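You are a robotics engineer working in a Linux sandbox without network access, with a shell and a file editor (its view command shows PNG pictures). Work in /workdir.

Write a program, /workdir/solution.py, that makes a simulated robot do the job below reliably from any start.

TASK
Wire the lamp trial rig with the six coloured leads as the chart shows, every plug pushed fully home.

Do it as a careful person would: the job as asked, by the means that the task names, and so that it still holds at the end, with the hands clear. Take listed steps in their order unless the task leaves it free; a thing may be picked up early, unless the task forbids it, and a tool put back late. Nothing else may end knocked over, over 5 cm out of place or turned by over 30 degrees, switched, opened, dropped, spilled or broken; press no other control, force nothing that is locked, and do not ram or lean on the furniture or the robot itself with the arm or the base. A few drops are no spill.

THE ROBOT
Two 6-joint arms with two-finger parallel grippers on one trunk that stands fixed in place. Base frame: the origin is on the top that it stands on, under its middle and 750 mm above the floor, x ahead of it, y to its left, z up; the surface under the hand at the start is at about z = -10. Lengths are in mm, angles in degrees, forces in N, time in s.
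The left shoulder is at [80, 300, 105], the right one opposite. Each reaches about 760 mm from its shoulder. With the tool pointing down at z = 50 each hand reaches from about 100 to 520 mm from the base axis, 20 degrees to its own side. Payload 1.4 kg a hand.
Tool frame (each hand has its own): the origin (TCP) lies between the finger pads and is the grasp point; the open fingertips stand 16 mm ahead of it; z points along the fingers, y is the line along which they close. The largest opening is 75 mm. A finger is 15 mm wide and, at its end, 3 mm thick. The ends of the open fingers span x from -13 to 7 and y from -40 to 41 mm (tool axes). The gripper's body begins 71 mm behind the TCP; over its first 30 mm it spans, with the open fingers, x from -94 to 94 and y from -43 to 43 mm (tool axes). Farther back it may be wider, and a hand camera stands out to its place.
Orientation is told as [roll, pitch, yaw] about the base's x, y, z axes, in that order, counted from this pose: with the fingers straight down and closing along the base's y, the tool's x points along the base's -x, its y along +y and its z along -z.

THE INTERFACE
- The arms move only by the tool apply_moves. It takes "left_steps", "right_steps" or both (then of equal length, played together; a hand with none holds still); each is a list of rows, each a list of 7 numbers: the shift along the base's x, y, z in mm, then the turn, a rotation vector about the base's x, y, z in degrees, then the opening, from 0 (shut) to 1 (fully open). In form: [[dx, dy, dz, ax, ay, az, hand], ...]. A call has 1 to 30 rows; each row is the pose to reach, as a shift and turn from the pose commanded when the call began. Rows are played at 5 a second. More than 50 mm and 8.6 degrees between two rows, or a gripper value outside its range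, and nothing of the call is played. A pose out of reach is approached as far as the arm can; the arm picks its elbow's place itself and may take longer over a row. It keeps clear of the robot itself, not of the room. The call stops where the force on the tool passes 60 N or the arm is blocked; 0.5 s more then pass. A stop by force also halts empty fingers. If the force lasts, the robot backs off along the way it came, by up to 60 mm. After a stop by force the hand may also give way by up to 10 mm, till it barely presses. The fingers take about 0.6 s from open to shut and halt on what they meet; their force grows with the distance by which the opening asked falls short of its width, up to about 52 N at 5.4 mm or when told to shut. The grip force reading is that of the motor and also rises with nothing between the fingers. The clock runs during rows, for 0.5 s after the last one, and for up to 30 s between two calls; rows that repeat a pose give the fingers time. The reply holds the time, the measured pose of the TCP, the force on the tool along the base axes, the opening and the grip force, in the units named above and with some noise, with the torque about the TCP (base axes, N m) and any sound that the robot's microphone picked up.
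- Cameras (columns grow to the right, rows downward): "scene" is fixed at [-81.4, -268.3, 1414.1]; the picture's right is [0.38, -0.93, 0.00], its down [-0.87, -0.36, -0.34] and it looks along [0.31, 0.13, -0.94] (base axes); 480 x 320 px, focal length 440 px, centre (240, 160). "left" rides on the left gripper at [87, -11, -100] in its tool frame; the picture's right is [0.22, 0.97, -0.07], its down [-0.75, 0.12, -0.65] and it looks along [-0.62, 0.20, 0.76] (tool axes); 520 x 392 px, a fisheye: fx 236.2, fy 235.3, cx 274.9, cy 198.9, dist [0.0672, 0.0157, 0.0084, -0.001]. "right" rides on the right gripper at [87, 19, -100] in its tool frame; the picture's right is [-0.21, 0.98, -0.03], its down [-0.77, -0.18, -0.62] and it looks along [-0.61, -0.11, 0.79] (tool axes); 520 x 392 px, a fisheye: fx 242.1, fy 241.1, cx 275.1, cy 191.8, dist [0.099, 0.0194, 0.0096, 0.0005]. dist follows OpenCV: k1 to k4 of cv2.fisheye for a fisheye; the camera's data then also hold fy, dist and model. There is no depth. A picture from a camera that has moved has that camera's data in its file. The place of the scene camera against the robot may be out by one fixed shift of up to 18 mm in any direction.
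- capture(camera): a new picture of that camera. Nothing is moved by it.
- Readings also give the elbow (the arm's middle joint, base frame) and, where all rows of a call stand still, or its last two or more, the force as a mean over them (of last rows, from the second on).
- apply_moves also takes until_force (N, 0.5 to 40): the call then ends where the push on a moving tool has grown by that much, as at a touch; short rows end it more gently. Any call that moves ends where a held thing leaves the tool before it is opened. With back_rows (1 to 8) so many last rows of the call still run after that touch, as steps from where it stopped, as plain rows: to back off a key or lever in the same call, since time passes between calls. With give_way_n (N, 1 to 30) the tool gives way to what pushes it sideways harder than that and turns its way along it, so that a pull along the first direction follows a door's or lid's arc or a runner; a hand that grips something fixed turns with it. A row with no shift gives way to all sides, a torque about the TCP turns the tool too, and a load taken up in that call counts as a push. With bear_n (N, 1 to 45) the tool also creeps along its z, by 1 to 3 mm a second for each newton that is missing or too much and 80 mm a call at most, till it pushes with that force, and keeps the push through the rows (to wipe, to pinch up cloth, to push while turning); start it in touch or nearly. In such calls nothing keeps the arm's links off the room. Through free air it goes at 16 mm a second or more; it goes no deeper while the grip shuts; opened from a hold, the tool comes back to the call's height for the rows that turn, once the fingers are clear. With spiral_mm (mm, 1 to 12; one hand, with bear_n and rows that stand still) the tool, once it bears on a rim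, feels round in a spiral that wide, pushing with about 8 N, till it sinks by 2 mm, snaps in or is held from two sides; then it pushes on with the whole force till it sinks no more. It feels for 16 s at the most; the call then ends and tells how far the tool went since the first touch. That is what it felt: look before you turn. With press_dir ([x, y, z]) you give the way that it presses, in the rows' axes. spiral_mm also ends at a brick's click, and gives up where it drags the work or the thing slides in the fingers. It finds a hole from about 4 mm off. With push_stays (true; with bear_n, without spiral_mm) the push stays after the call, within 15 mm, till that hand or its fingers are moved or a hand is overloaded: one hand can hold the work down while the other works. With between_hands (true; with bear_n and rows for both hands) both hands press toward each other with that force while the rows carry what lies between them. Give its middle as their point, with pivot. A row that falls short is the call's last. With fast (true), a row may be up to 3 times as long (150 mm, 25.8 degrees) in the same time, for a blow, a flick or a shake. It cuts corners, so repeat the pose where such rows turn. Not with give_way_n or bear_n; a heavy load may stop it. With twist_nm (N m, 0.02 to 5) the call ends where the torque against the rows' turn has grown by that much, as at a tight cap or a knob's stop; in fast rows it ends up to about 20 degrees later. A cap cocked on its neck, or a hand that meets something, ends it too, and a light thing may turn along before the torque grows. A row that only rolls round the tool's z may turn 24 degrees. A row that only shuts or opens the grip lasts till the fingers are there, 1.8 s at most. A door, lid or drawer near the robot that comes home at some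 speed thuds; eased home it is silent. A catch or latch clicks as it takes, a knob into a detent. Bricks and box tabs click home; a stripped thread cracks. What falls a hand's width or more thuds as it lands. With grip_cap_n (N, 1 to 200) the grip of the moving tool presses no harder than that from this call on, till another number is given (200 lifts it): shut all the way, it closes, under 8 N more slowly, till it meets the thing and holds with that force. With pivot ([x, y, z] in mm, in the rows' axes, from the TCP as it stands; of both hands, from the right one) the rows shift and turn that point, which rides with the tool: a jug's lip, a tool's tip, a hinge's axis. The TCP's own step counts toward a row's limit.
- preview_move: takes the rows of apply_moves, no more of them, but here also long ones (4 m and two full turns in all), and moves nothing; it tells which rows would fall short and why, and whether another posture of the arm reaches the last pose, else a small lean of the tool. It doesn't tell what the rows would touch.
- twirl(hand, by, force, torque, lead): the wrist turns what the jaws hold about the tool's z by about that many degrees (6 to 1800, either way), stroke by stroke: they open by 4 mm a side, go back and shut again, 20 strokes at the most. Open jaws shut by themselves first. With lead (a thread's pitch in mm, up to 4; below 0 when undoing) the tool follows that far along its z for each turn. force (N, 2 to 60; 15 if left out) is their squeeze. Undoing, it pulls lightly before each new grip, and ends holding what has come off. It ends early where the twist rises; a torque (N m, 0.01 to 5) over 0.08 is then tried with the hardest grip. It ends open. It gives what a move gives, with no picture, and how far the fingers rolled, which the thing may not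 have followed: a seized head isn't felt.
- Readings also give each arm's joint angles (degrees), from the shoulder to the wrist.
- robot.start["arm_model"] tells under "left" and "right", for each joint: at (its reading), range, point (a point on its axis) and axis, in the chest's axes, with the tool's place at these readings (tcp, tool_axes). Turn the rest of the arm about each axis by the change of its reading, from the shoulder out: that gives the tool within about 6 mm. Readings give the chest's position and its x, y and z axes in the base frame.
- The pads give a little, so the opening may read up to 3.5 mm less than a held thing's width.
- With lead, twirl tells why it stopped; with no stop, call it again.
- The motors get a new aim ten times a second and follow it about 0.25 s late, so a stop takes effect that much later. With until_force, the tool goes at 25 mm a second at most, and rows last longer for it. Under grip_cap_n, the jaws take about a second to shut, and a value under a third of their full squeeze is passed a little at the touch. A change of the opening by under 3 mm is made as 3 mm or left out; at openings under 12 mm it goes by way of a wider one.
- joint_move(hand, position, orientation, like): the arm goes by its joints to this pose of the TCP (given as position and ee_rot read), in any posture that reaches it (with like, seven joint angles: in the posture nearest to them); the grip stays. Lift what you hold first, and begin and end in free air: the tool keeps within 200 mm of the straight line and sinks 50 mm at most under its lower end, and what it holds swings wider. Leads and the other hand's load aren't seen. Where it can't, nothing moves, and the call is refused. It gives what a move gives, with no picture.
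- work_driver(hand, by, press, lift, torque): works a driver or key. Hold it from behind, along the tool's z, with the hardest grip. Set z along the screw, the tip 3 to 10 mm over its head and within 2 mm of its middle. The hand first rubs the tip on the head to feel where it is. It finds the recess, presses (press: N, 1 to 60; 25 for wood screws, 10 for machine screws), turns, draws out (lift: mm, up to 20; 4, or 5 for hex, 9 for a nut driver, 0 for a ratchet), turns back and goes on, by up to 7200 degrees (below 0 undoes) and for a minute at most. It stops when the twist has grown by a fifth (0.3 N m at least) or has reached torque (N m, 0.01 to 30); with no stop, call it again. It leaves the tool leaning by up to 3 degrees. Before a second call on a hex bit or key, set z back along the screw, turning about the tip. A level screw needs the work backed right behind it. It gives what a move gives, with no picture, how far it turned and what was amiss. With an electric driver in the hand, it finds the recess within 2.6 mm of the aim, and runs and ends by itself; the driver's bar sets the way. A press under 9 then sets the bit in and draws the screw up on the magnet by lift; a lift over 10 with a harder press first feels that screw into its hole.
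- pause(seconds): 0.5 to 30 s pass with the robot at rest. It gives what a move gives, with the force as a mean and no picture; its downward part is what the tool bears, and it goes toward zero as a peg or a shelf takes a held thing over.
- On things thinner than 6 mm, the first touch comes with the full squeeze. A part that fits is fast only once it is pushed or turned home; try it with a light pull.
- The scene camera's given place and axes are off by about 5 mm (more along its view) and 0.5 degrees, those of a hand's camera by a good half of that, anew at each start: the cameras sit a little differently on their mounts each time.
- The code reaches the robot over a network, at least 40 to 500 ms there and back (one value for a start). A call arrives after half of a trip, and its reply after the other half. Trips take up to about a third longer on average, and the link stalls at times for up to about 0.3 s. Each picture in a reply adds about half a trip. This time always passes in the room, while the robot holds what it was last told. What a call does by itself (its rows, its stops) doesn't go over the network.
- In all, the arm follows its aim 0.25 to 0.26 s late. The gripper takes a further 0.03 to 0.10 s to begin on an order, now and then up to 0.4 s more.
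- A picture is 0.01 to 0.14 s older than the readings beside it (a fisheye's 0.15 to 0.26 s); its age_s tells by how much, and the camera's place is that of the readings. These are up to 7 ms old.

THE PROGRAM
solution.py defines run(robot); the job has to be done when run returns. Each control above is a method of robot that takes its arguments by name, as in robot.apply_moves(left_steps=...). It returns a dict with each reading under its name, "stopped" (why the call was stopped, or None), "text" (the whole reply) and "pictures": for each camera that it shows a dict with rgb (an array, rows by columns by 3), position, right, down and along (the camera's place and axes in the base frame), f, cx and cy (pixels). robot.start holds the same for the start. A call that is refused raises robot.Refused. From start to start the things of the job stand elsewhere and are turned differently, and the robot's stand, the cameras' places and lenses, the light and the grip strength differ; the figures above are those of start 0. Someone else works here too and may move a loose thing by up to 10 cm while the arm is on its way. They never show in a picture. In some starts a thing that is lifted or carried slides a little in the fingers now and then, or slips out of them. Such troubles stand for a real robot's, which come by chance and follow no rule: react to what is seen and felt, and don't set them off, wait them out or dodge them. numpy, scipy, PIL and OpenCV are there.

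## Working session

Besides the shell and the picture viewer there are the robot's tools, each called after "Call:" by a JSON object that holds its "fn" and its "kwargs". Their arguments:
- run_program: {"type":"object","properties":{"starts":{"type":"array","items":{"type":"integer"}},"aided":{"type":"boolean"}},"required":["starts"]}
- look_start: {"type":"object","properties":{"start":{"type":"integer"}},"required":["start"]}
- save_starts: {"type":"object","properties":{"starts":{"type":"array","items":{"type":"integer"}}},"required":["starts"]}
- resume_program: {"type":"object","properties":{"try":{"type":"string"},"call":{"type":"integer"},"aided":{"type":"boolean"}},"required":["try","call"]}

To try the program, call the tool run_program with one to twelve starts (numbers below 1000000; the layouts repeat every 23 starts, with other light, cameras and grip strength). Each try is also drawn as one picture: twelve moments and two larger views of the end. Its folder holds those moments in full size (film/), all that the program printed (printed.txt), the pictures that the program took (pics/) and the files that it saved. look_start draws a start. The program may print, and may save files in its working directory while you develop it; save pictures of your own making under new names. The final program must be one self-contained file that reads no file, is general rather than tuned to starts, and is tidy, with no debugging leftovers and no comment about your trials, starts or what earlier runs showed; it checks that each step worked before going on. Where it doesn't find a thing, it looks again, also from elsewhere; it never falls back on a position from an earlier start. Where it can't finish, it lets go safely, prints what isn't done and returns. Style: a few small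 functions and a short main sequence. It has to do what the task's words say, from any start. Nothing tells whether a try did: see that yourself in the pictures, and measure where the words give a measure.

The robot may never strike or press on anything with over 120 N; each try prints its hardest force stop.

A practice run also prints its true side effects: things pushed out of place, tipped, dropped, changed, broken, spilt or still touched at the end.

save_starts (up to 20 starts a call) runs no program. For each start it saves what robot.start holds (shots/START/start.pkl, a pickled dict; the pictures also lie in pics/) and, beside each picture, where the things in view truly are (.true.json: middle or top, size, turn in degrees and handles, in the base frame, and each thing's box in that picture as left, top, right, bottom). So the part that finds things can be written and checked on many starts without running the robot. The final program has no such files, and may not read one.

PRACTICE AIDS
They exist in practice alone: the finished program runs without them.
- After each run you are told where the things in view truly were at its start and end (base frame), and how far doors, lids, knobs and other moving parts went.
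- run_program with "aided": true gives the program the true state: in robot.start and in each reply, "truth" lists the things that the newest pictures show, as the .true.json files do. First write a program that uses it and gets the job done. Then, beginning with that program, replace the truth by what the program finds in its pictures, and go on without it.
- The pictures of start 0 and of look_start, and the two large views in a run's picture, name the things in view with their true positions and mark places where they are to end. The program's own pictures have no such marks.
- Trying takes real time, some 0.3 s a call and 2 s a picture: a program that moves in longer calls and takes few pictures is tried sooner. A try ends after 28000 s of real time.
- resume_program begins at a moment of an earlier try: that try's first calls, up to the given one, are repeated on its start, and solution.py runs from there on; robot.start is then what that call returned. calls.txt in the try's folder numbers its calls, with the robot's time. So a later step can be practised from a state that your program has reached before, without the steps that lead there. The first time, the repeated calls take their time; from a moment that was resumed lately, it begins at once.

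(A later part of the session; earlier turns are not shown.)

View /workdir/v/sc3.png

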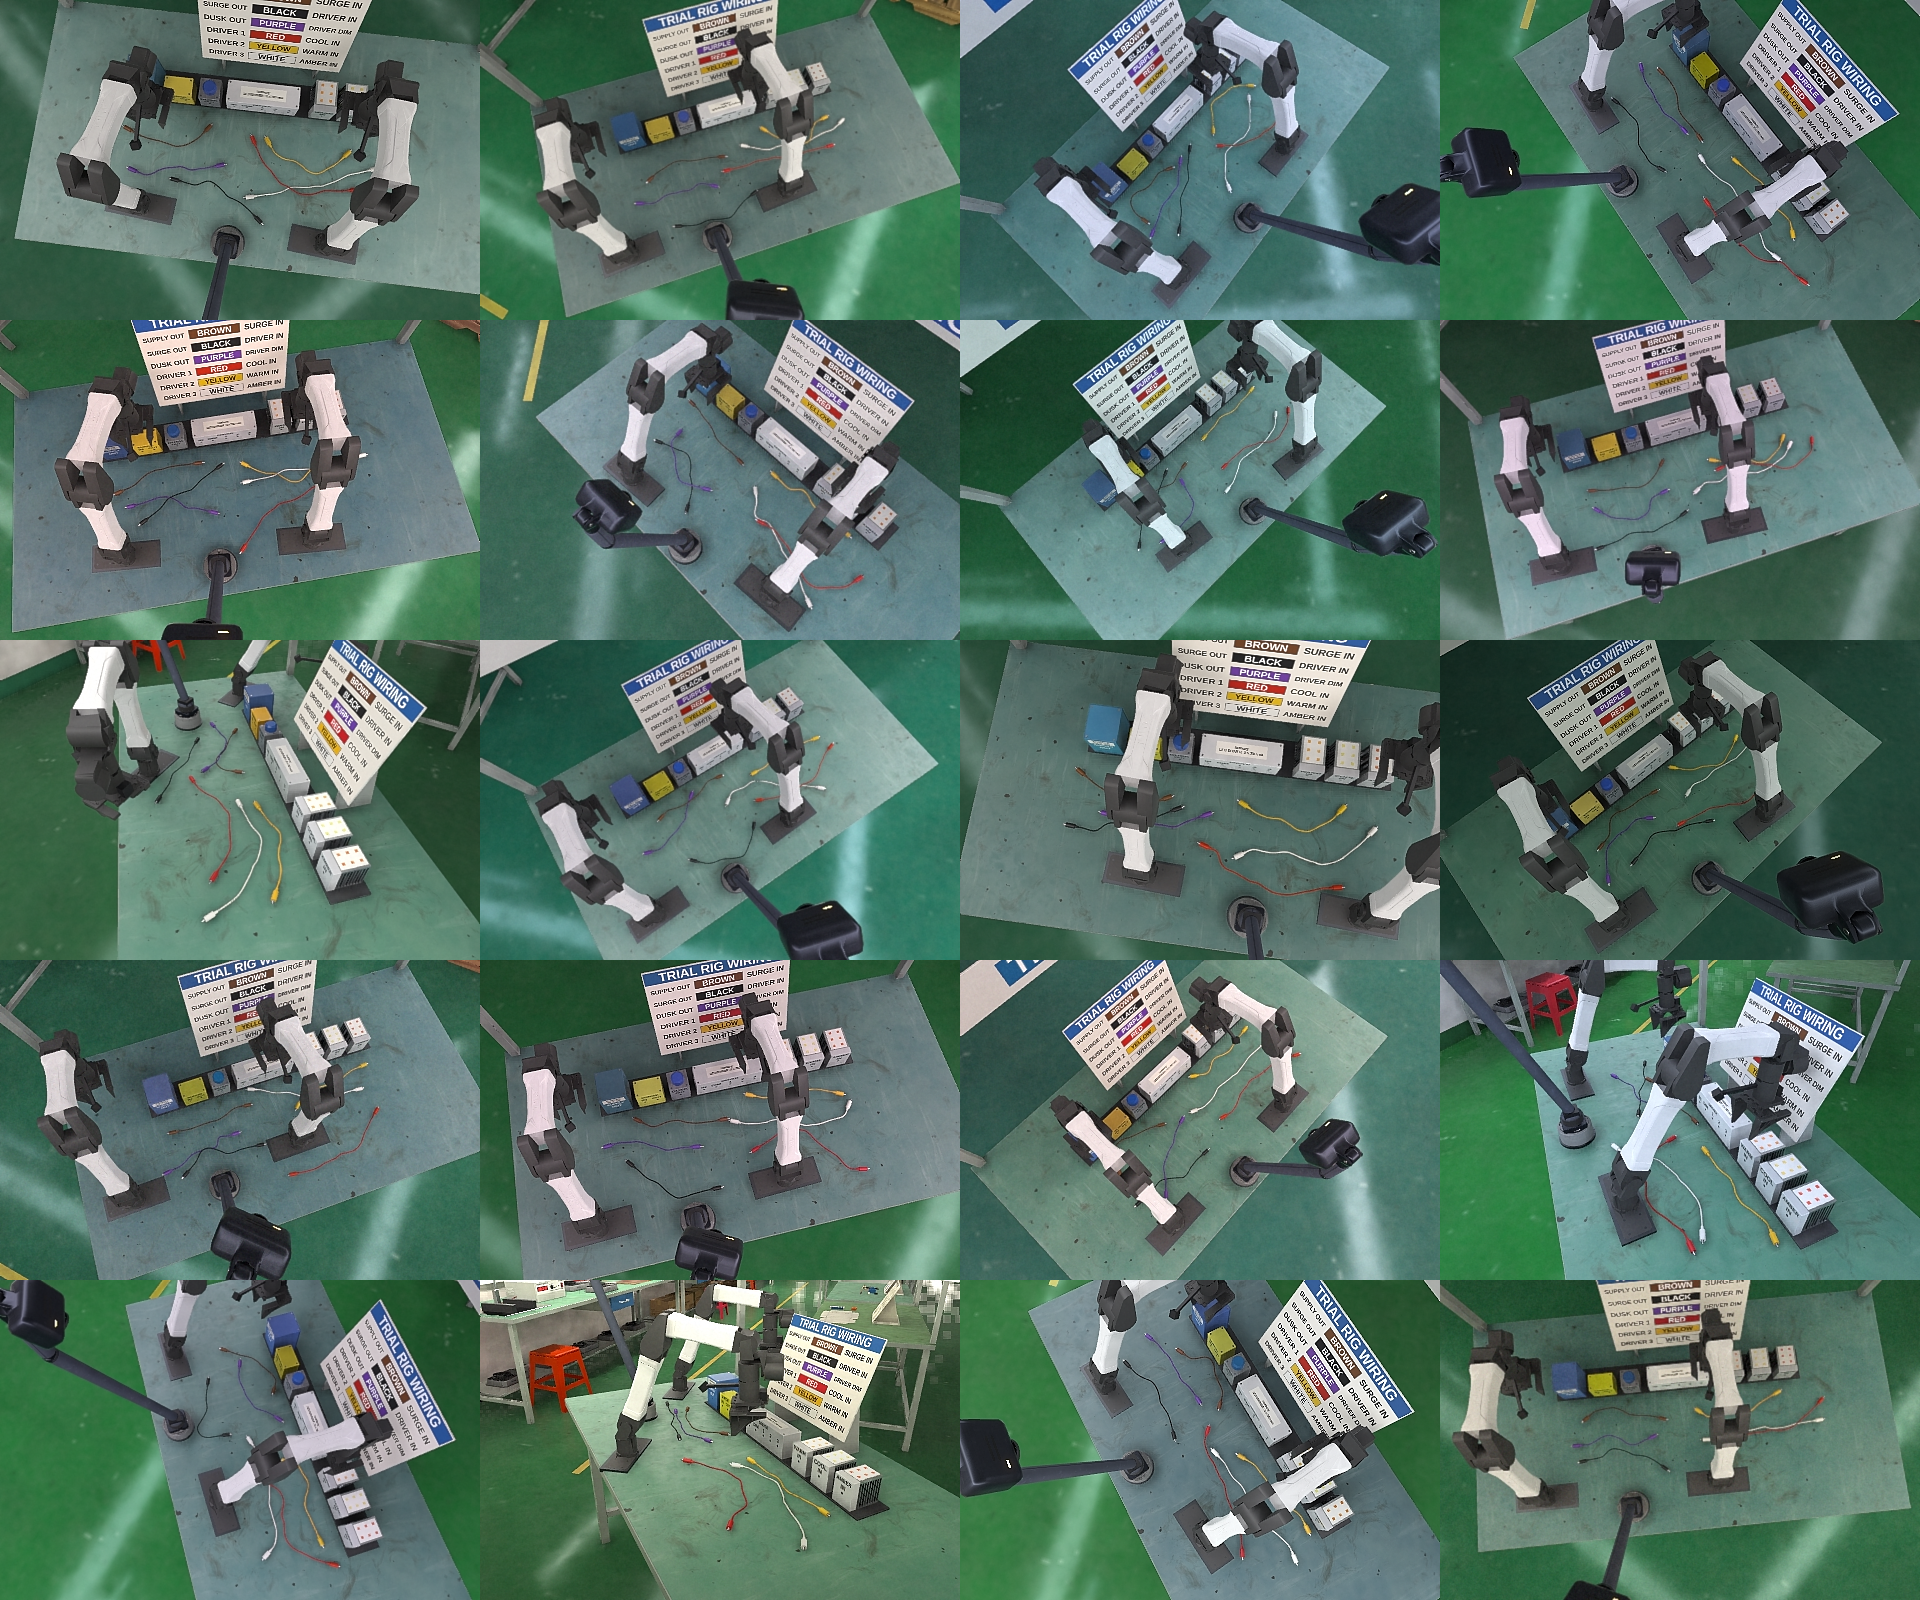

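```bash
cd /workdir; python3 - <<'E'
import json,pickle,numpy as np
for i in range(32):
    th={}
    for c in ['scene','left','right']:
        for t in json.load(open(f'/workdir/shots/{i}/pics/000_{c}.true.json'))['things']:
            th[(t['name'],tuple(t['centre']) if 'centre' in t else 0)]=t
    d=pickle.load(open(f'/workdir/shots/{i}/start.pkl','rb'))
    p=d['pictures']
    print(i,p['scene']['position'],p['scene']['f'],sorted(set(k[0] for k in th if 'lead' not in k[0])),d['left_position'],d['right_position'])
    if i<10 or i>22: print('    ',' '.join(f"{k[0][:3]}({k[1][0]:.0f},{k[1][1]:.0f},{k[1][2]:.0f})" for k,t in th.items() if 'plug' in k[0]), set(tuple(t['size']) for k,t in th.items() if 'plug' in k[0]))
E
```

```text
0 [ -81.4 -268.3 1414.1] 439.6 [] [397.9, 293.5, 132.6] [397.7, -294.0, 120.8]
     bro(298,231,-3) bro(358,-30,-3) bla(186,164,-3) bla(154,-124,-3) pur(188,270,-3) pur(285,41,-3) red(205,-36,-3) red(199,-412,-3) yel(400,-140,-3) yel(362,-416,-3) {(13.0, 13.0, 43.0)}
1 [-223.1   75.1 1428. ] 404.8 [] [398.2, 293.8, 114.1] [307.4, -294.4, 125.9]
     bro(241,116,5) bro(245,-173,5) bla(78,112,5) bla(91,-166,5) pur(108,173,5) pur(159,-97,5) red(-44,-238,5) yel(180,-348,5) yel(249,-646,5) whi(292,-226,5) {(13.0, 13.0, 43.0)}
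2 [ 107.6  -80.4 1107.1] 329.4 [] [397.1, 294.5, 114.0] [397.7, -295.1, 121.7]
     bro(368,114,0) bro(296,-162,0) bla(228,164,0) bla(82,-83,0) pur(305,226,0) pur(229,-52,0) red(168,-238,0) red(36,-527,0) yel(347,-271,0) yel(282,-555,0) {(14.0, 14.0, 45.0)}
3 [ -61.8 -268.2 1427.1] 439.6 [] [402.5, 293.0, 133.6] [398.6, -294.6, 127.3]
     bro(332,308,3) bro(348,75,3) bla(203,338,3) bla(153,41,3) pur(151,252,3) pur(304,9,2) red(196,-109,2) red(155,-504,2) yel(397,-152,3) yel(384,-451,3) {(14.0, 14.0, 44.0)}
4 [ -637.8 -1570.2  1514.3] 439.6 [] [397.5, 294.1, 140.0] [397.2, -294.6, 120.9]
     bro(313,195,0) bro(358,-95,0) bla(336,306,0) pur(197,272,0) red(258,-142,0) red(156,-477,0) yel(327,-230,0) yel(338,-541,0) whi(193,-463,0) {(14.0, 14.0, 45.0)}
5 [  77.   -78.3 1203.1] 241.4 [] [430.5, 288.9, 131.4] [398.6, -294.6, 121.1]
     bro(375,24,1) pur(353,-86,1) red(206,-269,1) red(355,-640,1) yel(319,-233,1) yel(334,-529,1) whi(227,-124,1) whi(153,-512,1) {(14.0, 14.0, 45.0)}
6 [ -40.  -289.2 1167.1] 352.0 [] [397.3, 294.2, 120.6] [397.2, -294.8, 126.3]
     bro(148,87,0) bro(327,-93,0) bla(57,125,0) bla(187,-159,0) pur(111,59,0) pur(280,-152,0) red(256,-309,0) red(437,-594,0) yel(445,-270,0) yel(659,-495,0) {(14.0, 14.0, 44.0)}
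7 [-254.3 -183.1 1421.6] 439.6 [] [439.8, 285.0, 140.5] [397.7, -294.9, 121.2]
     bro(338,256,4) bro(342,26,4) bla(156,25,4) pur(275,351,4) pur(293,64,4) red(260,-28,4) red(131,-408,4) yel(308,-164,4) yel(343,-464,4) whi(240,-99,4) {(14.0, 14.0, 45.0)}
8 [-118.7  -41.6 1159.7] 311.2 [] [397.3, 294.4, 115.0] [397.9, -293.9, 122.1]
     bro(315,118,5) bro(298,-135,5) bla(173,164,5) red(306,-666,5) yel(316,-256,5) yel(355,-544,5) whi(234,-680,5) {(13.0, 13.0, 42.0)}
9 [-172.3  -75.6 1118.6] 327.9 [] [396.6, 294.6, 114.0] [397.5, -294.0, 121.5]
     bro(342,205,-3) bro(353,-80,-3) bla(115,121,-3) bla(59,-138,-3) pur(277,205,-3) pur(233,-74,-3) red(120,-121,-3) red(54,-492,-3) yel(343,-279,-3) yel(339,-587,-3) {(13.0, 13.0, 43.0)}
10 [ 126.6  -36.3 1127.4] 270.8 [] [398.0, 293.5, 116.1] [396.9, -294.9, 122.9]
11 [-107.5 -342.9 1445.4] 439.6 [] [430.9, 287.9, 136.6] [397.8, -294.9, 121.5]
12 [ 1.483e+02 -7.000e-01  1.081e+03] 329.2 [] [305.8, 294.9, 119.3] [397.8, -294.8, 121.1]
13 [ -28.4    4.8 1108. ] 302.6 [] [396.5, 294.3, 114.3] [397.0, -294.1, 121.3]
14 [  62.5  172.5 1056.3] 282.5 [] [402.1, 295.6, 126.2] [397.4, -295.0, 121.2]
15 [  75.3 -247.9 1178.7] 345.7 [] [402.1, 294.3, 136.9] [397.5, -294.2, 121.4]
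16 [ -15.1  -62.8 1109.5] 336.6 [] [388.2, 220.2, 124.3] [397.2, -294.5, 121.3]
17 [-169.1 -313.1 1391.1] 439.6 [] [397.2, 293.9, 114.1] [398.5, -295.6, 121.9]
18 [  17.7  246.3 1084.5] 269.5 [] [397.8, 294.1, 106.6] [397.1, -294.8, 131.3]
19 [-253.8  -24.7 1474.1] 430.2 [] [397.2, 293.8, 114.4] [397.4, -294.3, 121.4]
20 [ 728.8 -842.6  756. ] 325.3 [] [397.5, 294.5, 105.9] [163.2, -536.2, 122.6]
21 [  12.4   65.6 1107.5] 288.4 [] [397.8, 294.3, 114.0] [397.2, -295.1, 121.7]
22 [  91.9  149.5 1142. ] 404.5 [] [398.4, 294.7, 128.6] [398.0, -294.3, 121.7]
23 [ -43.1  155.6 1050.6] 309.1 [] [398.0, 293.5, 132.6] [397.6, -293.8, 120.9]
     bro(297,234,-3) bro(358,-28,-3) bla(188,168,-3) bla(154,-123,-3) pur(188,270,-3) pur(285,41,-3) red(204,-38,-3) red(199,-416,-3) yel(400,-139,-3) yel(362,-414,-3) {(13.0, 13.0, 43.0)}
24 [ -84.   -35.8 1117.8] 313.1 [] [398.1, 293.8, 114.0] [307.2, -294.7, 125.9]
     bro(239,116,5) bro(246,-173,5) bla(81,114,5) bla(90,-166,5) pur(107,173,5) pur(159,-98,5) red(-44,-236,5) red(66,-611,5) yel(181,-346,5) yel(248,-646,5) {(13.0, 13.0, 43.0)}
25 [-167.4  -25.1 1398.5] 439.6 [] [397.1, 294.8, 114.0] [397.7, -295.2, 121.7]
     bro(367,114,0) bro(296,-162,0) bla(229,167,0) bla(81,-81,0) pur(305,226,0) pur(229,-53,0) red(171,-234,0) red(20,-547,0) yel(357,-269,0) yel(284,-564,0) {(14.0, 14.0, 45.0)}
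26 [ -70.1  309.7 1389.4] 385.0 [] [402.9, 293.5, 131.2] [398.8, -294.3, 127.7]
     bro(332,308,3) bro(348,75,3) bla(154,41,3) pur(152,251,3) pur(304,9,2) red(197,-107,2) yel(397,-155,3) yel(384,-453,3) whi(295,-50,3) whi(285,-459,3) {(14.0, 14.0, 44.0)}
27 [ -17.3 -808.1  710.4] 326.1 [] [397.5, 294.2, 140.4] [397.2, -294.3, 120.7]
     bro(310,189,0) bro(360,-99,0) bla(336,306,0) bla(208,19,0) pur(198,270,0) pur(255,-3,0) red(258,-141,0) red(156,-477,0) yel(327,-230,0) yel(338,-541,0) {(14.0, 14.0, 45.0)}
28 [  96.2 -448.7 1114.4] 324.2 [] [397.9, 294.1, 140.1] [398.5, -294.3, 121.2]
     bro(248,255,1) bro(373,29,1) bla(150,141,1) bla(152,-83,1) pur(288,177,1) pur(353,-84,1) red(205,-274,1) red(348,-604,1) yel(320,-239,1) yel(335,-526,1) {(14.0, 14.0, 45.0)}
29 [  577.5 -1432.    659.4] 439.6 [] [397.6, 294.0, 142.7] [397.0, -294.7, 126.3]
     bro(331,-97,0) pur(286,-161,0) red(256,-309,0) red(437,-595,0) yel(445,-268,0) yel(659,-495,0) whi(405,-307,0) whi(612,-629,0) {(14.0, 14.0, 44.0)}
30 [  78.  -230.  1138.5] 350.1 [] [440.1, 285.0, 140.6] [397.7, -295.0, 121.3]
     bro(338,263,4) bro(343,25,4) bla(160,326,4) bla(157,23,4) pur(277,370,4) pur(292,78,4) red(260,-25,4) red(131,-407,4) yel(302,-160,4) yel(342,-463,4) {(14.0, 14.0, 45.0)}
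31 [  60.8 -156.3 1227.6] 345.6 [] [397.0, 294.6, 114.9] [397.8, -294.0, 122.3]
     bro(323,146,5) bro(298,-126,5) bla(173,165,5) bla(123,-118,5) pur(230,185,5) pur(237,-87,5) red(311,-696,5) yel(316,-255,5) yel(355,-544,5) whi(241,-680,5) {(13.0, 13.0, 42.0)}
```

```bash
cd /workdir; python3 -c "
import cv2,numpy as np
ims=[cv2.imread(f'shots/{i}/pics/000_{c}.png') for i in range(1,7) for c in ['left','right']]
cv2.imwrite('v/h0.png',np.vstack([np.hstack(ims[4*k:4*k+4]) for k in range(3)]))
"
```

```text
(no output)
```

View /workdir/v/h0.png

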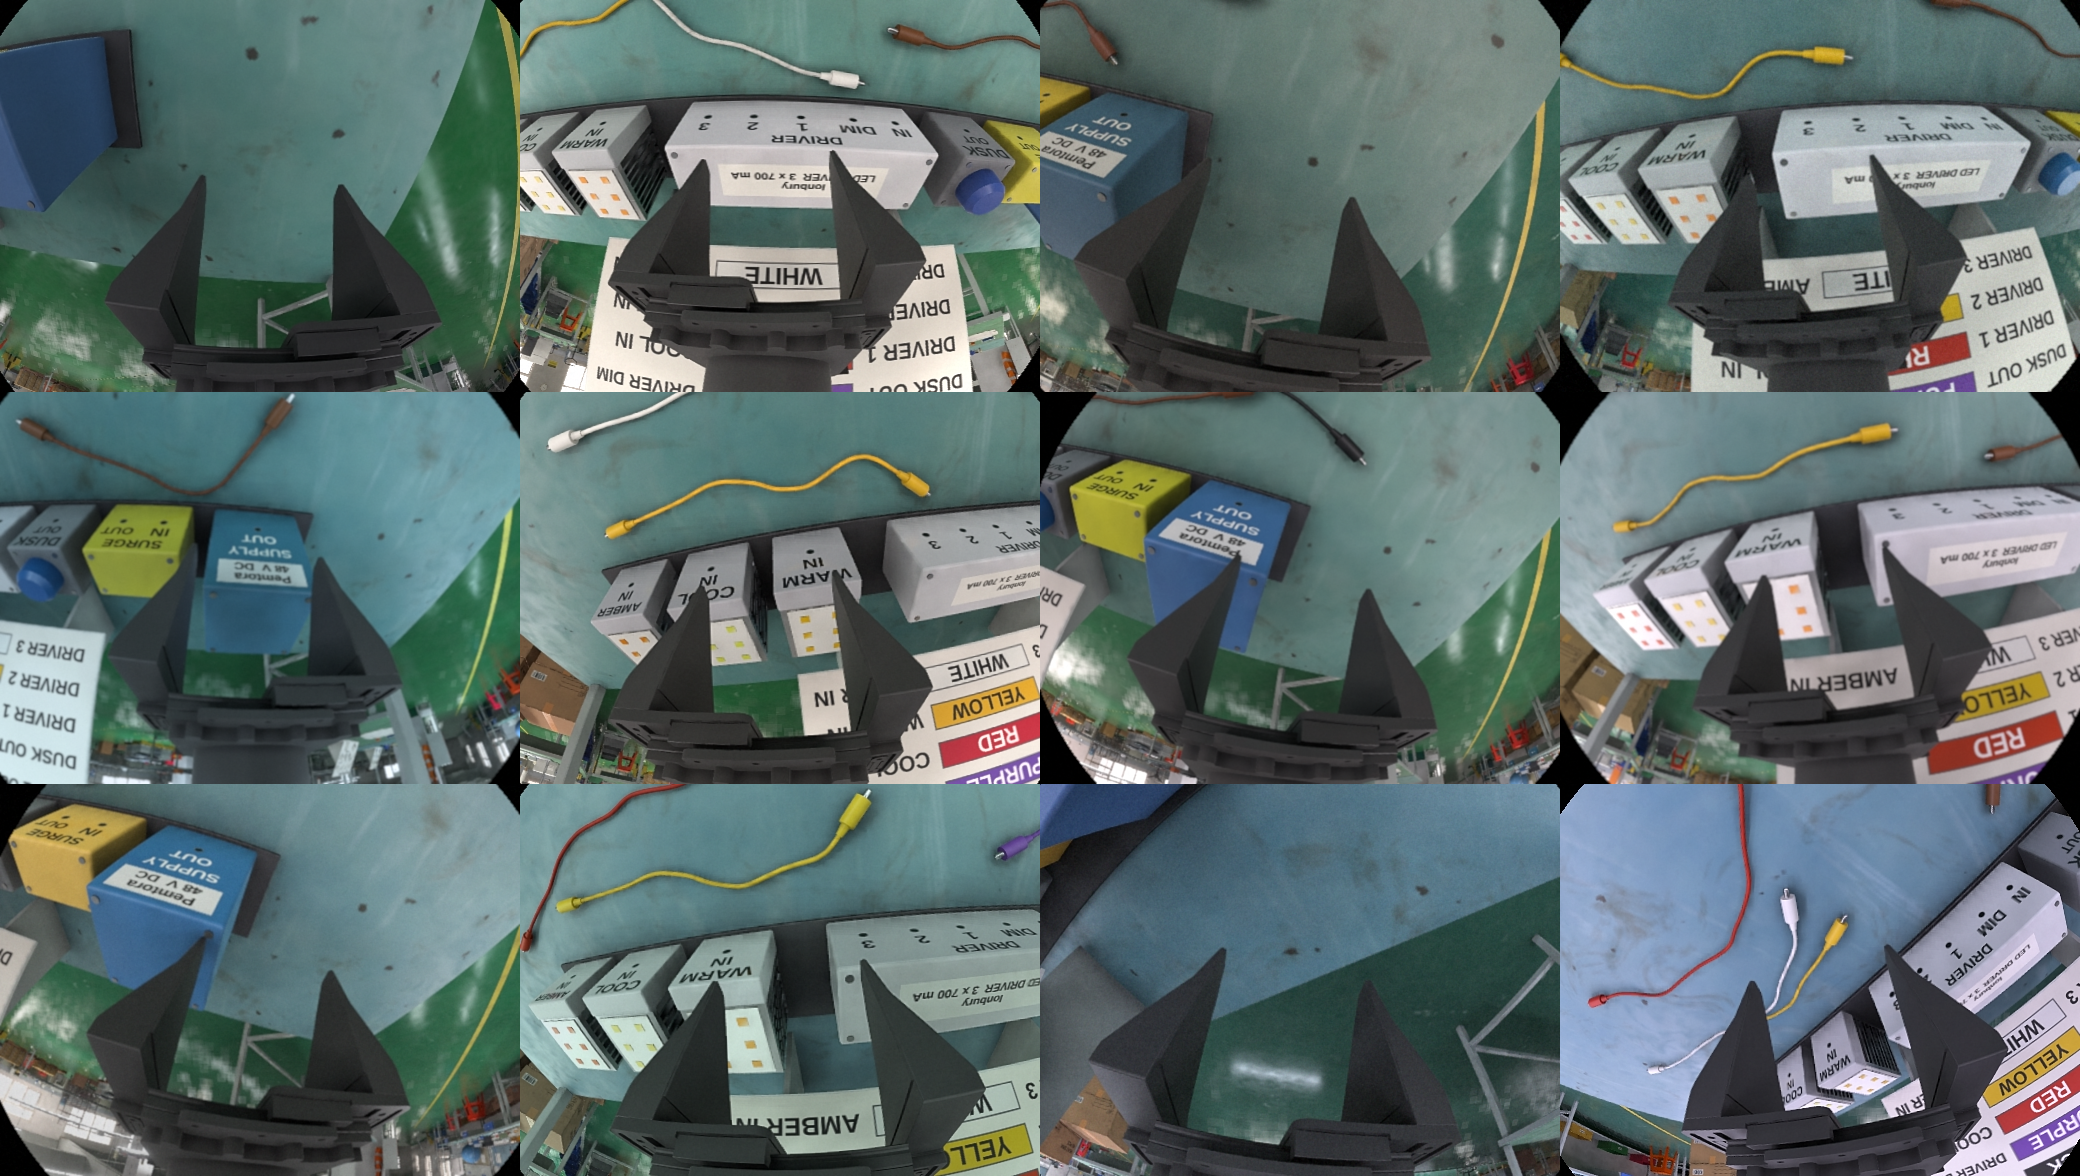

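```bash
cd /workdir; mkdir -p dev; cat > dev/cam.py <<'E'
import numpy as np, cv2, json, pickle
def camR(c): return np.array([c['right'],c['down'],c['along']],float).T
def project(c,P):
    P=np.asarray(P,float); q=(P-np.asarray(c['position']))@camR(c)
    if c.get('model')=='fisheye':
        r=np.hypot(q[...,0],q[...,1])+1e-12; th=np.arctan2(r,q[...,2]); k=c['dist']; t2=th*th
        d=th*(1+t2*(k[0]+t2*(k[1]+t2*(k[2]+t2*k[3]))))
        return np.stack([c['cx']+c['f']*d*q[...,0]/r,c['cy']+c['fy']*d*q[...,1]/r],-1)
    return np.stack([c['cx']+c['f']*q[...,0]/q[...,2],c['cy']+c.get('fy',c['f'])*q[...,1]/q[...,2]],-1)
def load(i): return pickle.load(open(f'/workdir/shots/{i}/start.pkl','rb'))
def truth(i):
    th={}
    for c in ['scene','left','right']:
        for t in json.load(open(f'/workdir/shots/{i}/pics/000_{c}.true.json'))['things']:
            th[(t['name'],tuple(t['centre']))]=t
    return list(th.values())
E
python3 - <<'E'
import sys; sys.path.insert(0,'dev')
from cam import *
ims=[]
for i in range(24):
    d=load(i); c=d['pictures']['scene']
    print(i,c.get('model'),c.get('dist'),c['rgb'].shape, [ (d['pictures'][h]['rgb'].shape, d['pictures'][h]['f']) for h in ['left','right']])
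    s=3.2
    xs=np.arange(850,-200,-s); ys=np.arange(750,-850,-s)
    X,Y=np.meshgrid(xs,ys,indexing='ij')
    uv=project(c,np.stack([X,Y,0*X],-1)).astype('f4')
    im=cv2.remap(c['rgb'][...,::-1].copy(),uv[...,0],uv[...,1],cv2.INTER_CUBIC)
    for t in truth(i):
        if 'plug' in t['name']:
            cv2.circle(im,(int((750-t['centre'][1])/s),int((850-t['centre'][0])/s)),7,(255,0,255),1)
    for y in (300,-300):
        cv2.circle(im,(int((750-y)/s),int((850-60)/s)),int(480/s),(0,255,255),1)
        cv2.circle(im,(int((750-y)/s),int((850-60)/s)),3,(0,255,255),1)
    cv2.putText(im,str(i),(5,25),0,0.9,(0,0,255),2)
    ims.append(im)
for k in range(2):
    cv2.imwrite(f'v/or{k}.png',np.vstack([np.hstack(ims[12*k+4*j:12*k+4*j+4]) for j in range(3)]))
E
```

```text
0 None None (320, 480, 3) [((392, 520, 3), 236.2), ((392, 520, 3), 242.1)]
1 None None (320, 480, 3) [((392, 520, 3), 246.3), ((392, 520, 3), 240.2)]
2 None None (320, 480, 3) [((392, 520, 3), 261.2), ((392, 520, 3), 238.3)]
3 None None (320, 480, 3) [((392, 520, 3), 239.1), ((392, 520, 3), 251.4)]
4 None None (320, 480, 3) [((392, 520, 3), 246.8), ((392, 520, 3), 220.2)]
5 None None (320, 480, 3) [((392, 520, 3), 237.3), ((392, 520, 3), 260.7)]
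6 None None (320, 480, 3) [((392, 520, 3), 256.7), ((392, 520, 3), 252.8)]
7 None None (320, 480, 3) [((392, 520, 3), 228.3), ((392, 520, 3), 239.9)]
8 None None (320, 480, 3) [((392, 520, 3), 244.2), ((392, 520, 3), 253.1)]
9 None None (320, 480, 3) [((392, 520, 3), 258.7), ((392, 520, 3), 225.3)]
10 None None (320, 480, 3) [((392, 520, 3), 249.9), ((392, 520, 3), 248.3)]
11 None None (320, 480, 3) [((392, 520, 3), 261.4), ((392, 520, 3), 234.6)]
12 None None (320, 480, 3) [((392, 520, 3), 258.4), ((392, 520, 3), 256.2)]
13 None None (320, 480, 3) [((392, 520, 3), 246.7), ((392, 520, 3), 254.7)]
14 None None (320, 480, 3) [((392, 520, 3), 252.4), ((392, 520, 3), 233.1)]
15 None None (320, 480, 3) [((392, 520, 3), 259.7), ((392, 520, 3), 250.0)]
16 None None (320, 480, 3) [((392, 520, 3), 232.1), ((392, 520, 3), 237.5)]
17 None None (320, 480, 3) [((392, 520, 3), 258.4), ((392, 520, 3), 253.5)]
18 None None (320, 480, 3) [((392, 520, 3), 241.9), ((392, 520, 3), 231.8)]
19 None None (320, 480, 3) [((392, 520, 3), 253.5), ((392, 520, 3), 254.8)]
20 None None (320, 480, 3) [((392, 520, 3), 230.4), ((392, 520, 3), 234.1)]
21 None None (320, 480, 3) [((392, 520, 3), 250.0), ((392, 520, 3), 245.6)]
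22 None None (320, 480, 3) [((392, 520, 3), 245.7), ((392, 520, 3), 248.7)]
23 None None (320, 480, 3) [((392, 520, 3), 230.5), ((392, 520, 3), 252.3)]
```

View /workdir/v/or0.png

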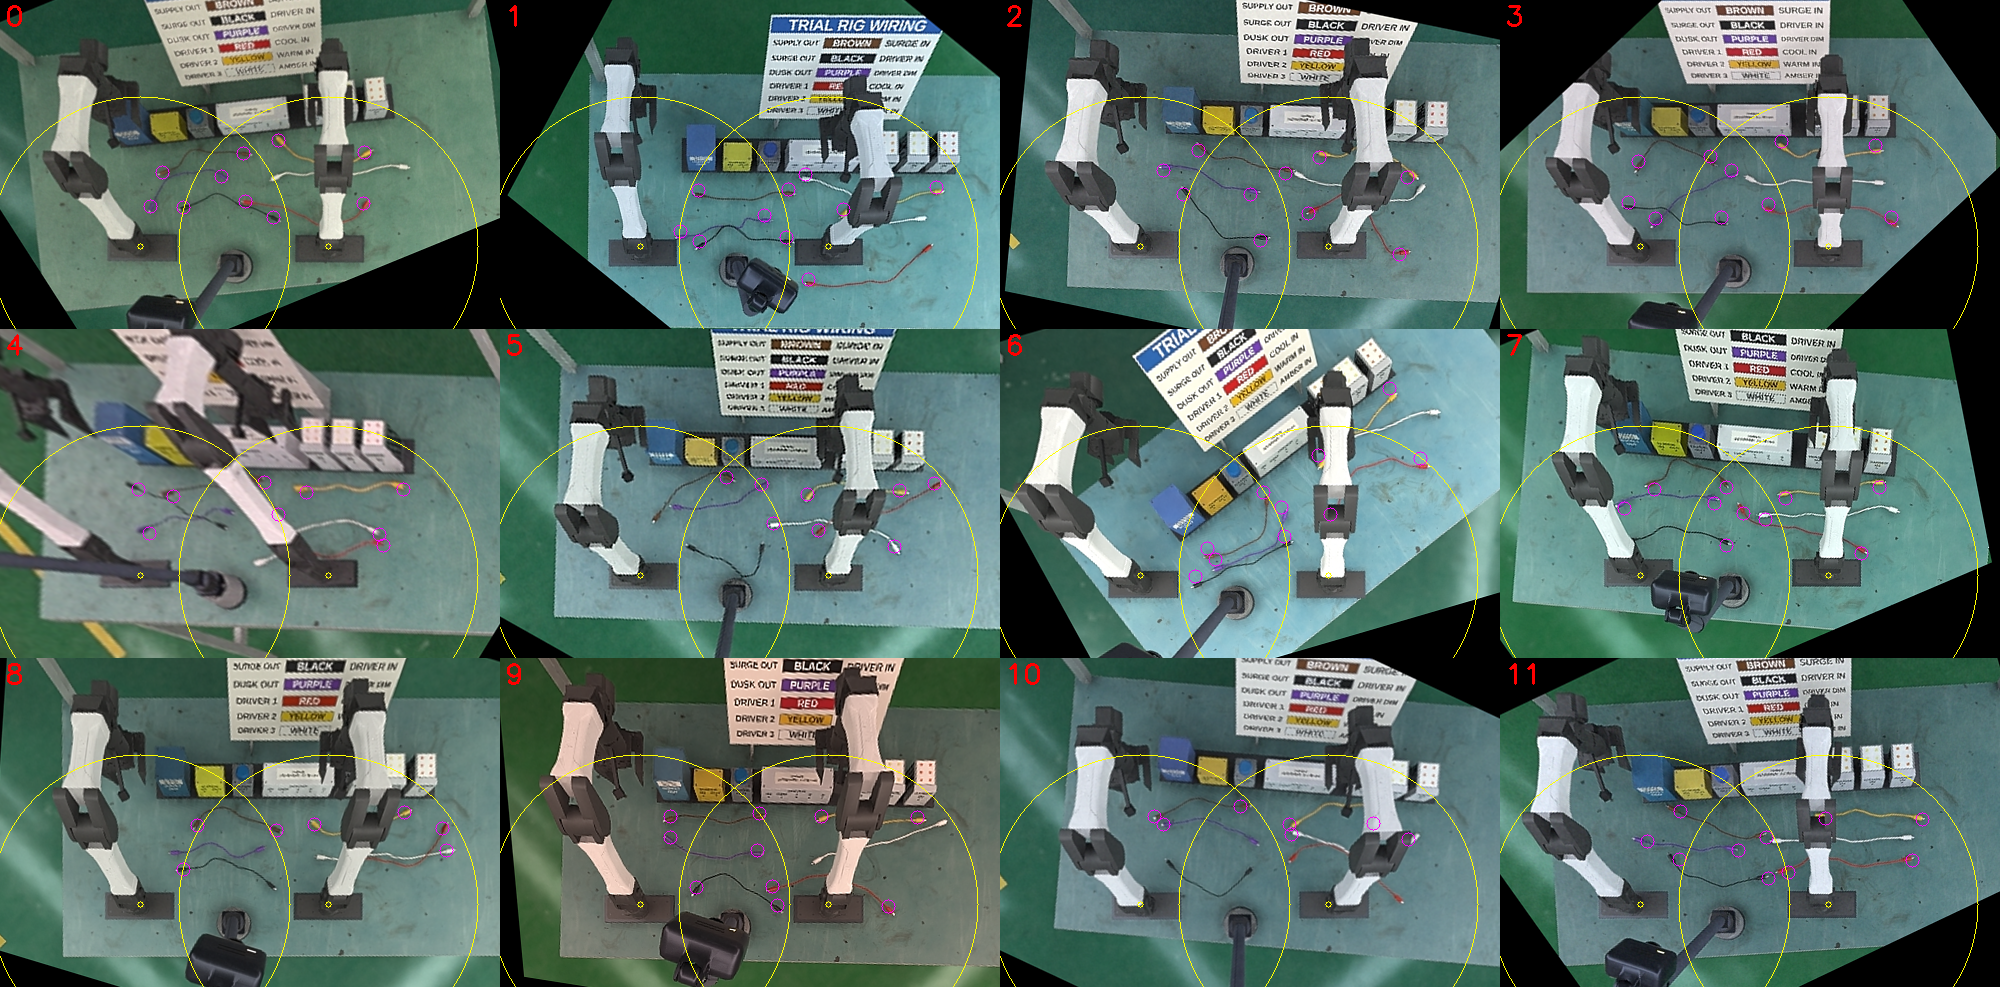

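View /workdir/v/or1.png

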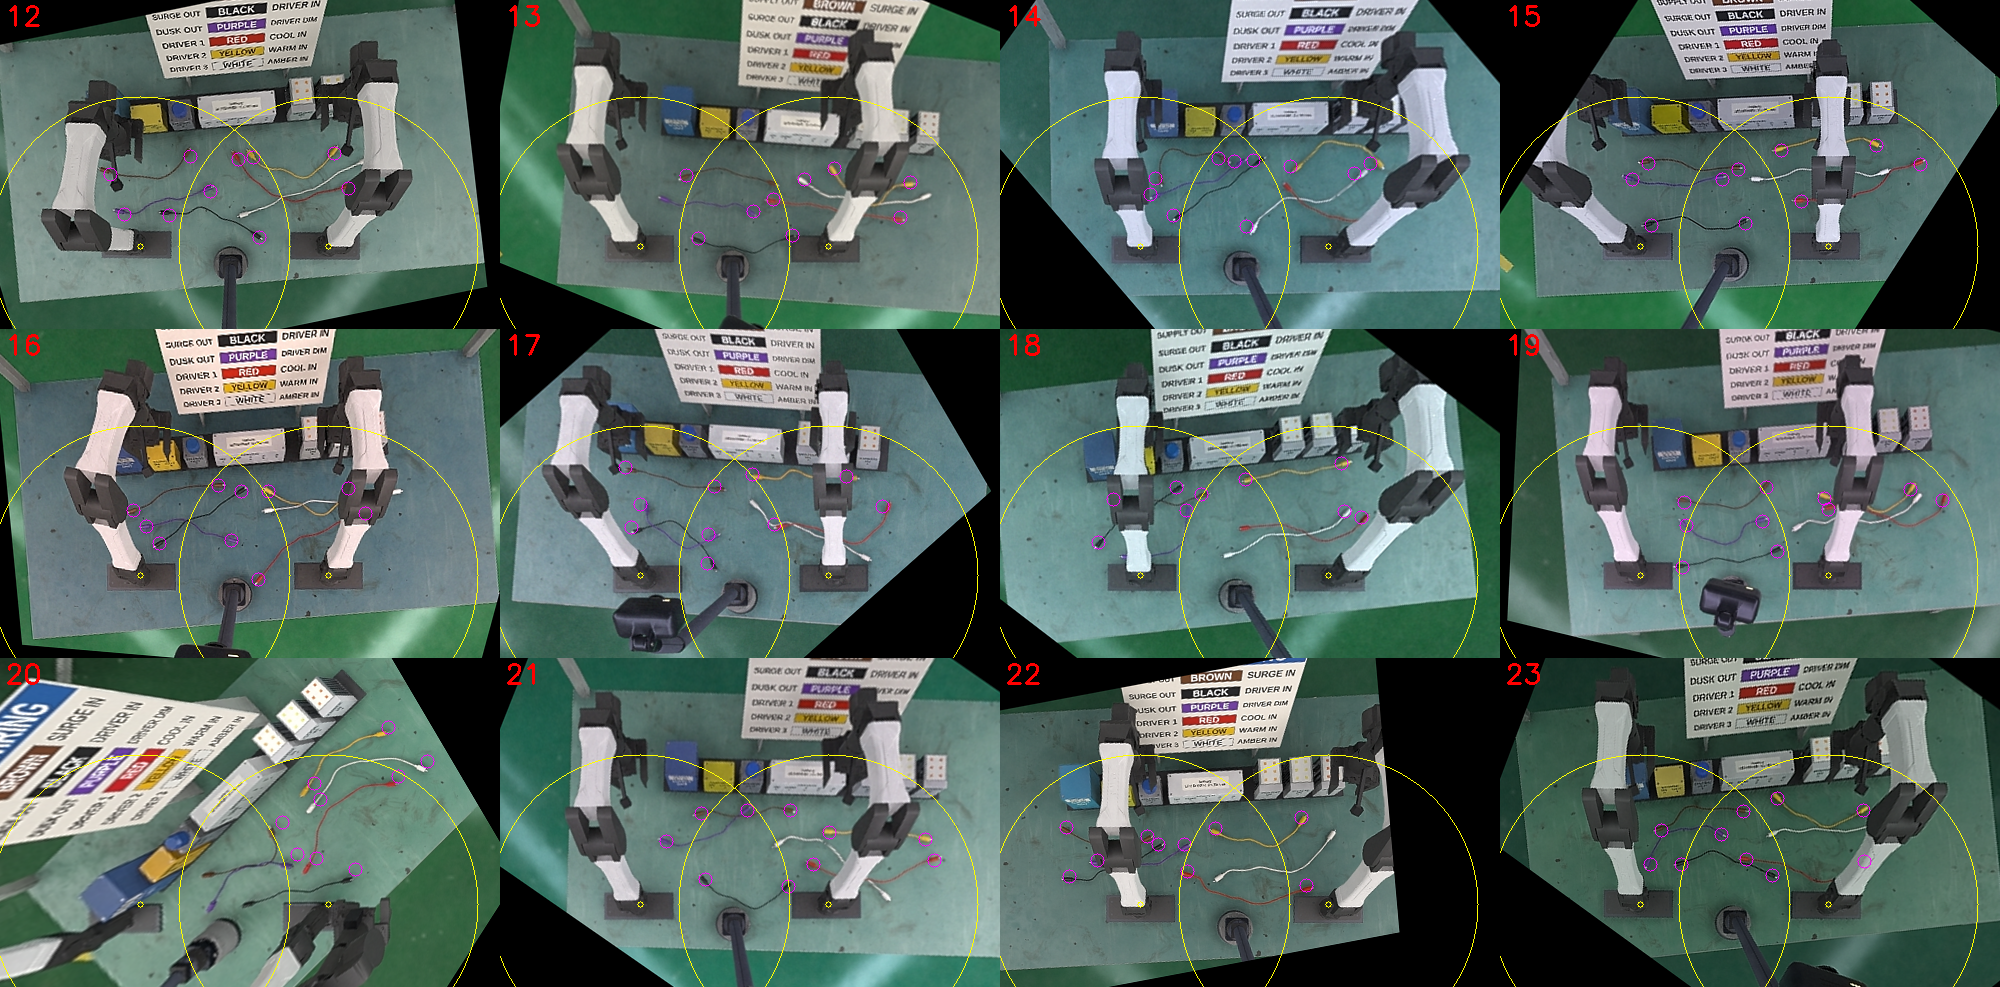

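```bash
cd /workdir; cat > solution.py <<'E'
import time, pickle, os
import numpy as np
from scipy.spatial.transform import Rotation as Rot
R0=np.diag([-1.,1,-1])
def rpy(r,p,y): return Rot.from_euler('xyz',[r,p,y],degrees=True).as_matrix()@R0
def run(robot):
    log=[]; last=[robot.start]
    print(os.getcwd(), [m for m in dir(robot) if not m.startswith('_')])
    def call(name,**k):
        t=time.time(); r=getattr(robot,name)(**k); log.append((name,k,r))
        print('==',name,round(time.time()-t,2),list(r.keys()),list(r.get('pictures',{}).keys())); print(r['text'])
        if 'left_position' in r: last[0]=r
        return r
    def go(h,p,R,g=1.0):
        r=last[0]; p0=np.array(r[h+'_position']); Rc=rpy(*r[h+'_ee_rot'])
        d=np.array(p)-p0; w=Rot.from_matrix(R@Rc.T).as_rotvec(degrees=True)
        n=int(max(np.linalg.norm(d)/35,np.linalg.norm(w)/8,1))+1
        rows=[[*(d*k/n),*(w*k/n),g] for k in range(1,n+1)]
        return call('apply_moves',**{h+'_steps':[[float(x) for x in r] for r in rows]})
    call('preview_move',left_steps=[[300,0,0,0,0,0,1]])
    go('left',[340,200,120],rpy(0,-15,0))
    call('capture',camera='left')
    go('left',[350,160,40],rpy(0,-15,0),0.18)
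    call('capture',camera='left')
    call('pause',seconds=1)
    go('left',[350,160,40],rpy(0,-15,0),0.18)
    call('capture',camera='left')
    go('right',[380,-150,120],rpy(0,-20,0))
    call('capture',camera='right')
    go('right',[400,-100,45],rpy(0,-25,5),0.18)
    call('capture',camera='right')
    go('right',[350,-50,60],rpy(0,-30,80),1)
    call('capture',camera='right')
    call('capture',camera='scene')
    call('joint_move',hand='right',position=[300,-300,150],orientation=[0,0,-90])
    call('capture',camera='right')
    pickle.dump(log,open('log.pkl','wb'))
E
```

```text
(no output)
```

Call:
{"fn": "run_program", "kwargs": {"starts": [0], "aided": true}}

```text
start 0: the program ran to its end; ended at 13 s after 17 calls; force stops 0; side effects: none; picture: runs/003_start0/film.png
truly, at the start (base frame, mm): brown rig lead middle [354.0, 109.0, -7.0]; brown lead plug middle [298.0, 231.0, -3.0], turned 26.0 degrees; brown lead plug middle [358.0, -30.0, -3.0], turned 170.0 degrees; black rig lead middle [202.0, 20.0, -7.0]; black lead plug middle [186.0, 164.0, -3.0], turned 24.0 degrees; black lead plug middle [154.0, -124.0, -3.0], turned 153.0 degrees; purple rig lead middle [279.0, 173.0, -7.0]; purple lead plug middle [188.0, 270.0, -3.0], turned -113.0 degrees; purple lead plug middle [285.0, 41.0, -3.0], turned -33.0 degrees; red rig lead middle [165.0, -233.0, -7.0]; red lead plug middle [205.0, -36.0, -3.0], turned -7.0 degrees; red lead plug middle [199.0, -412.0, -3.0], turned -126.0 degrees; yellow rig lead middle [338.0, -274.0, -7.0]; yellow lead plug middle [400.0, -140.0, -3.0], turned -45.0 degrees; yellow lead plug middle [362.0, -416.0, -3.0], turned -150.0 degrees; white rig lead middle [303.0, -326.0, -7.0]
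truly, at the end (base frame, mm): brown rig lead middle [354.0, 109.0, -7.0]; brown lead plug middle [298.0, 231.0, -3.0], turned 26.0 degrees; brown lead plug middle [358.0, -30.0, -3.0], turned 170.0 degrees; black rig lead middle [202.0, 20.0, -7.0]; black lead plug middle [186.0, 164.0, -3.0], turned 24.0 degrees; black lead plug middle [154.0, -124.0, -3.0], turned 153.0 degrees; purple rig lead middle [279.0, 173.0, -7.0]; purple lead plug middle [188.0, 270.0, -3.0], turned -113.0 degrees; purple lead plug middle [285.0, 41.0, -3.0], turned -33.0 degrees; red rig lead middle [165.0, -233.0, -7.0]; red lead plug middle [205.0, -36.0, -3.0], turned -7.0 degrees; red lead plug middle [199.0, -412.0, -3.0], turned -126.0 degrees; yellow rig lead middle [338.0, -274.0, -7.0]; yellow lead plug middle [400.0, -140.0, -3.0], turned -45.0 degrees; yellow lead plug middle [362.0, -416.0, -3.0], turned -150.0 degrees; white rig lead middle [303.0, -326.0, -7.0]
xt', 'taken', 'truth', 'pictures'] ['right']
taken
== apply_moves 1.4 ['stopped', 'text', 'time_s', 'left_position', 'left_ee_rot', 'left_ft_force', 'left_moment', 'left_width', 'left_grasp_force', 'left_joint angles', 'left_elbow', 'right_position', 'right_ee_rot', 'right_ft_force', 'right_moment', 'right_width', 'right_grasp_force', 'right_joint angles', 'right_elbow', "right joints allow a turn about the tool's z of", 'chest position', 'chest axes', 'truth', 'pictures'] []
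time_s: 11.4
left_position: [355.6, 158.7, 41.4]
left_ee_rot: [-0.1, -16.5, 1.1]
left_ft_force: [-1.7, -0.1, 0.3]
left_moment: [-0.03, -0.01, -0.06]
left_width: 13.5
left_grasp_force: 0.0
left_joint angles: [25.9, 9.8, 0.0, 112.5, 42.8, 97.3, 26.0]
left_elbow: [118.0, 272.0, 365.0]
right_position: [358.4, -52.0, 54.4]
right_ee_rot: [-0.5, -31.4, 77.3]
right_ft_force: [-2.1, -1.3, -1.1]
right_moment: [0.01, -0.01, -0.04]
right_width: 74.8
right_grasp_force: 0.1
right_joint angles: [35.0, 12.7, 0.0, 108.6, 34.1, 69.9, -37.7]
right_elbow: [123.9, -255.1, 363.0]
right joints allow a turn about the tool's z of: [160.0, -80.0]
chest position: [0.1, -0.0, 104.9]
chest axes: [[1.0, 0.0, 0.0], [0.0, 1.0, 0.0], [0.0, 0.0, 1.0]]
== capture 0.8 ['stopped', 'text', 'taken', 'truth', 'pictures'] ['right']
taken
== capture 0.27 ['stopped', 'text', 'taken', 'truth', 'pictures'] ['scene']
taken
== joint_move 0.79 ['stopped', 'text', 'time_s', 'left_position', 'left_ee_rot', 'left_ft_force', 'left_moment', 'left_width', 'left_grasp_force', 'left_joint angles', 'left_elbow', 'right_position', 'right_ee_rot', 'right_ft_force', 'right_moment', 'right_width', 'right_grasp_force', 'right_joint angles', 'right_elbow', 'chest position', 'chest axes', 'truth', 'pictures'] []
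time_s: 13.2
left_position: [355.6, 158.6, 41.4]
left_ee_rot: [-0.1, -16.5, 1.1]
left_ft_force: [-0.2, 0.5, 0.0]
left_moment: [-0.02, 0.01, -0.02]
left_width: 13.5
left_grasp_force: 0.1
left_joint angles: [25.9, 9.8, 0.0, 112.5, 42.8, 97.3, 26.0]
left_elbow: [118.0, 272.0, 365.0]
right_position: [299.8, -297.4, 143.8]
right_ee_rot: [0.1, 1.0, -85.6]
right_ft_force: [-0.7, 0.7, -1.5]
right_moment: [-0.01, -0.06, -0.02]
right_width: 74.8
right_grasp_force: 0.0
right_joint angles: [-10.2, -5.3, 0.0, 105.6, 79.9, 89.0, 75.3]
right_elbow: [54.9, -299.0, 368.0]
chest position: [0.1, -0.0, 104.9]
chest axes: [[1.0, -0.0001, 0.0], [0.0001, 1.0, 0.0], [0.0, 0.0, 1.0]]
== capture 0.7 ['stopped', 'text', 'taken', 'truth', 'pictures'] ['right']
taken
```

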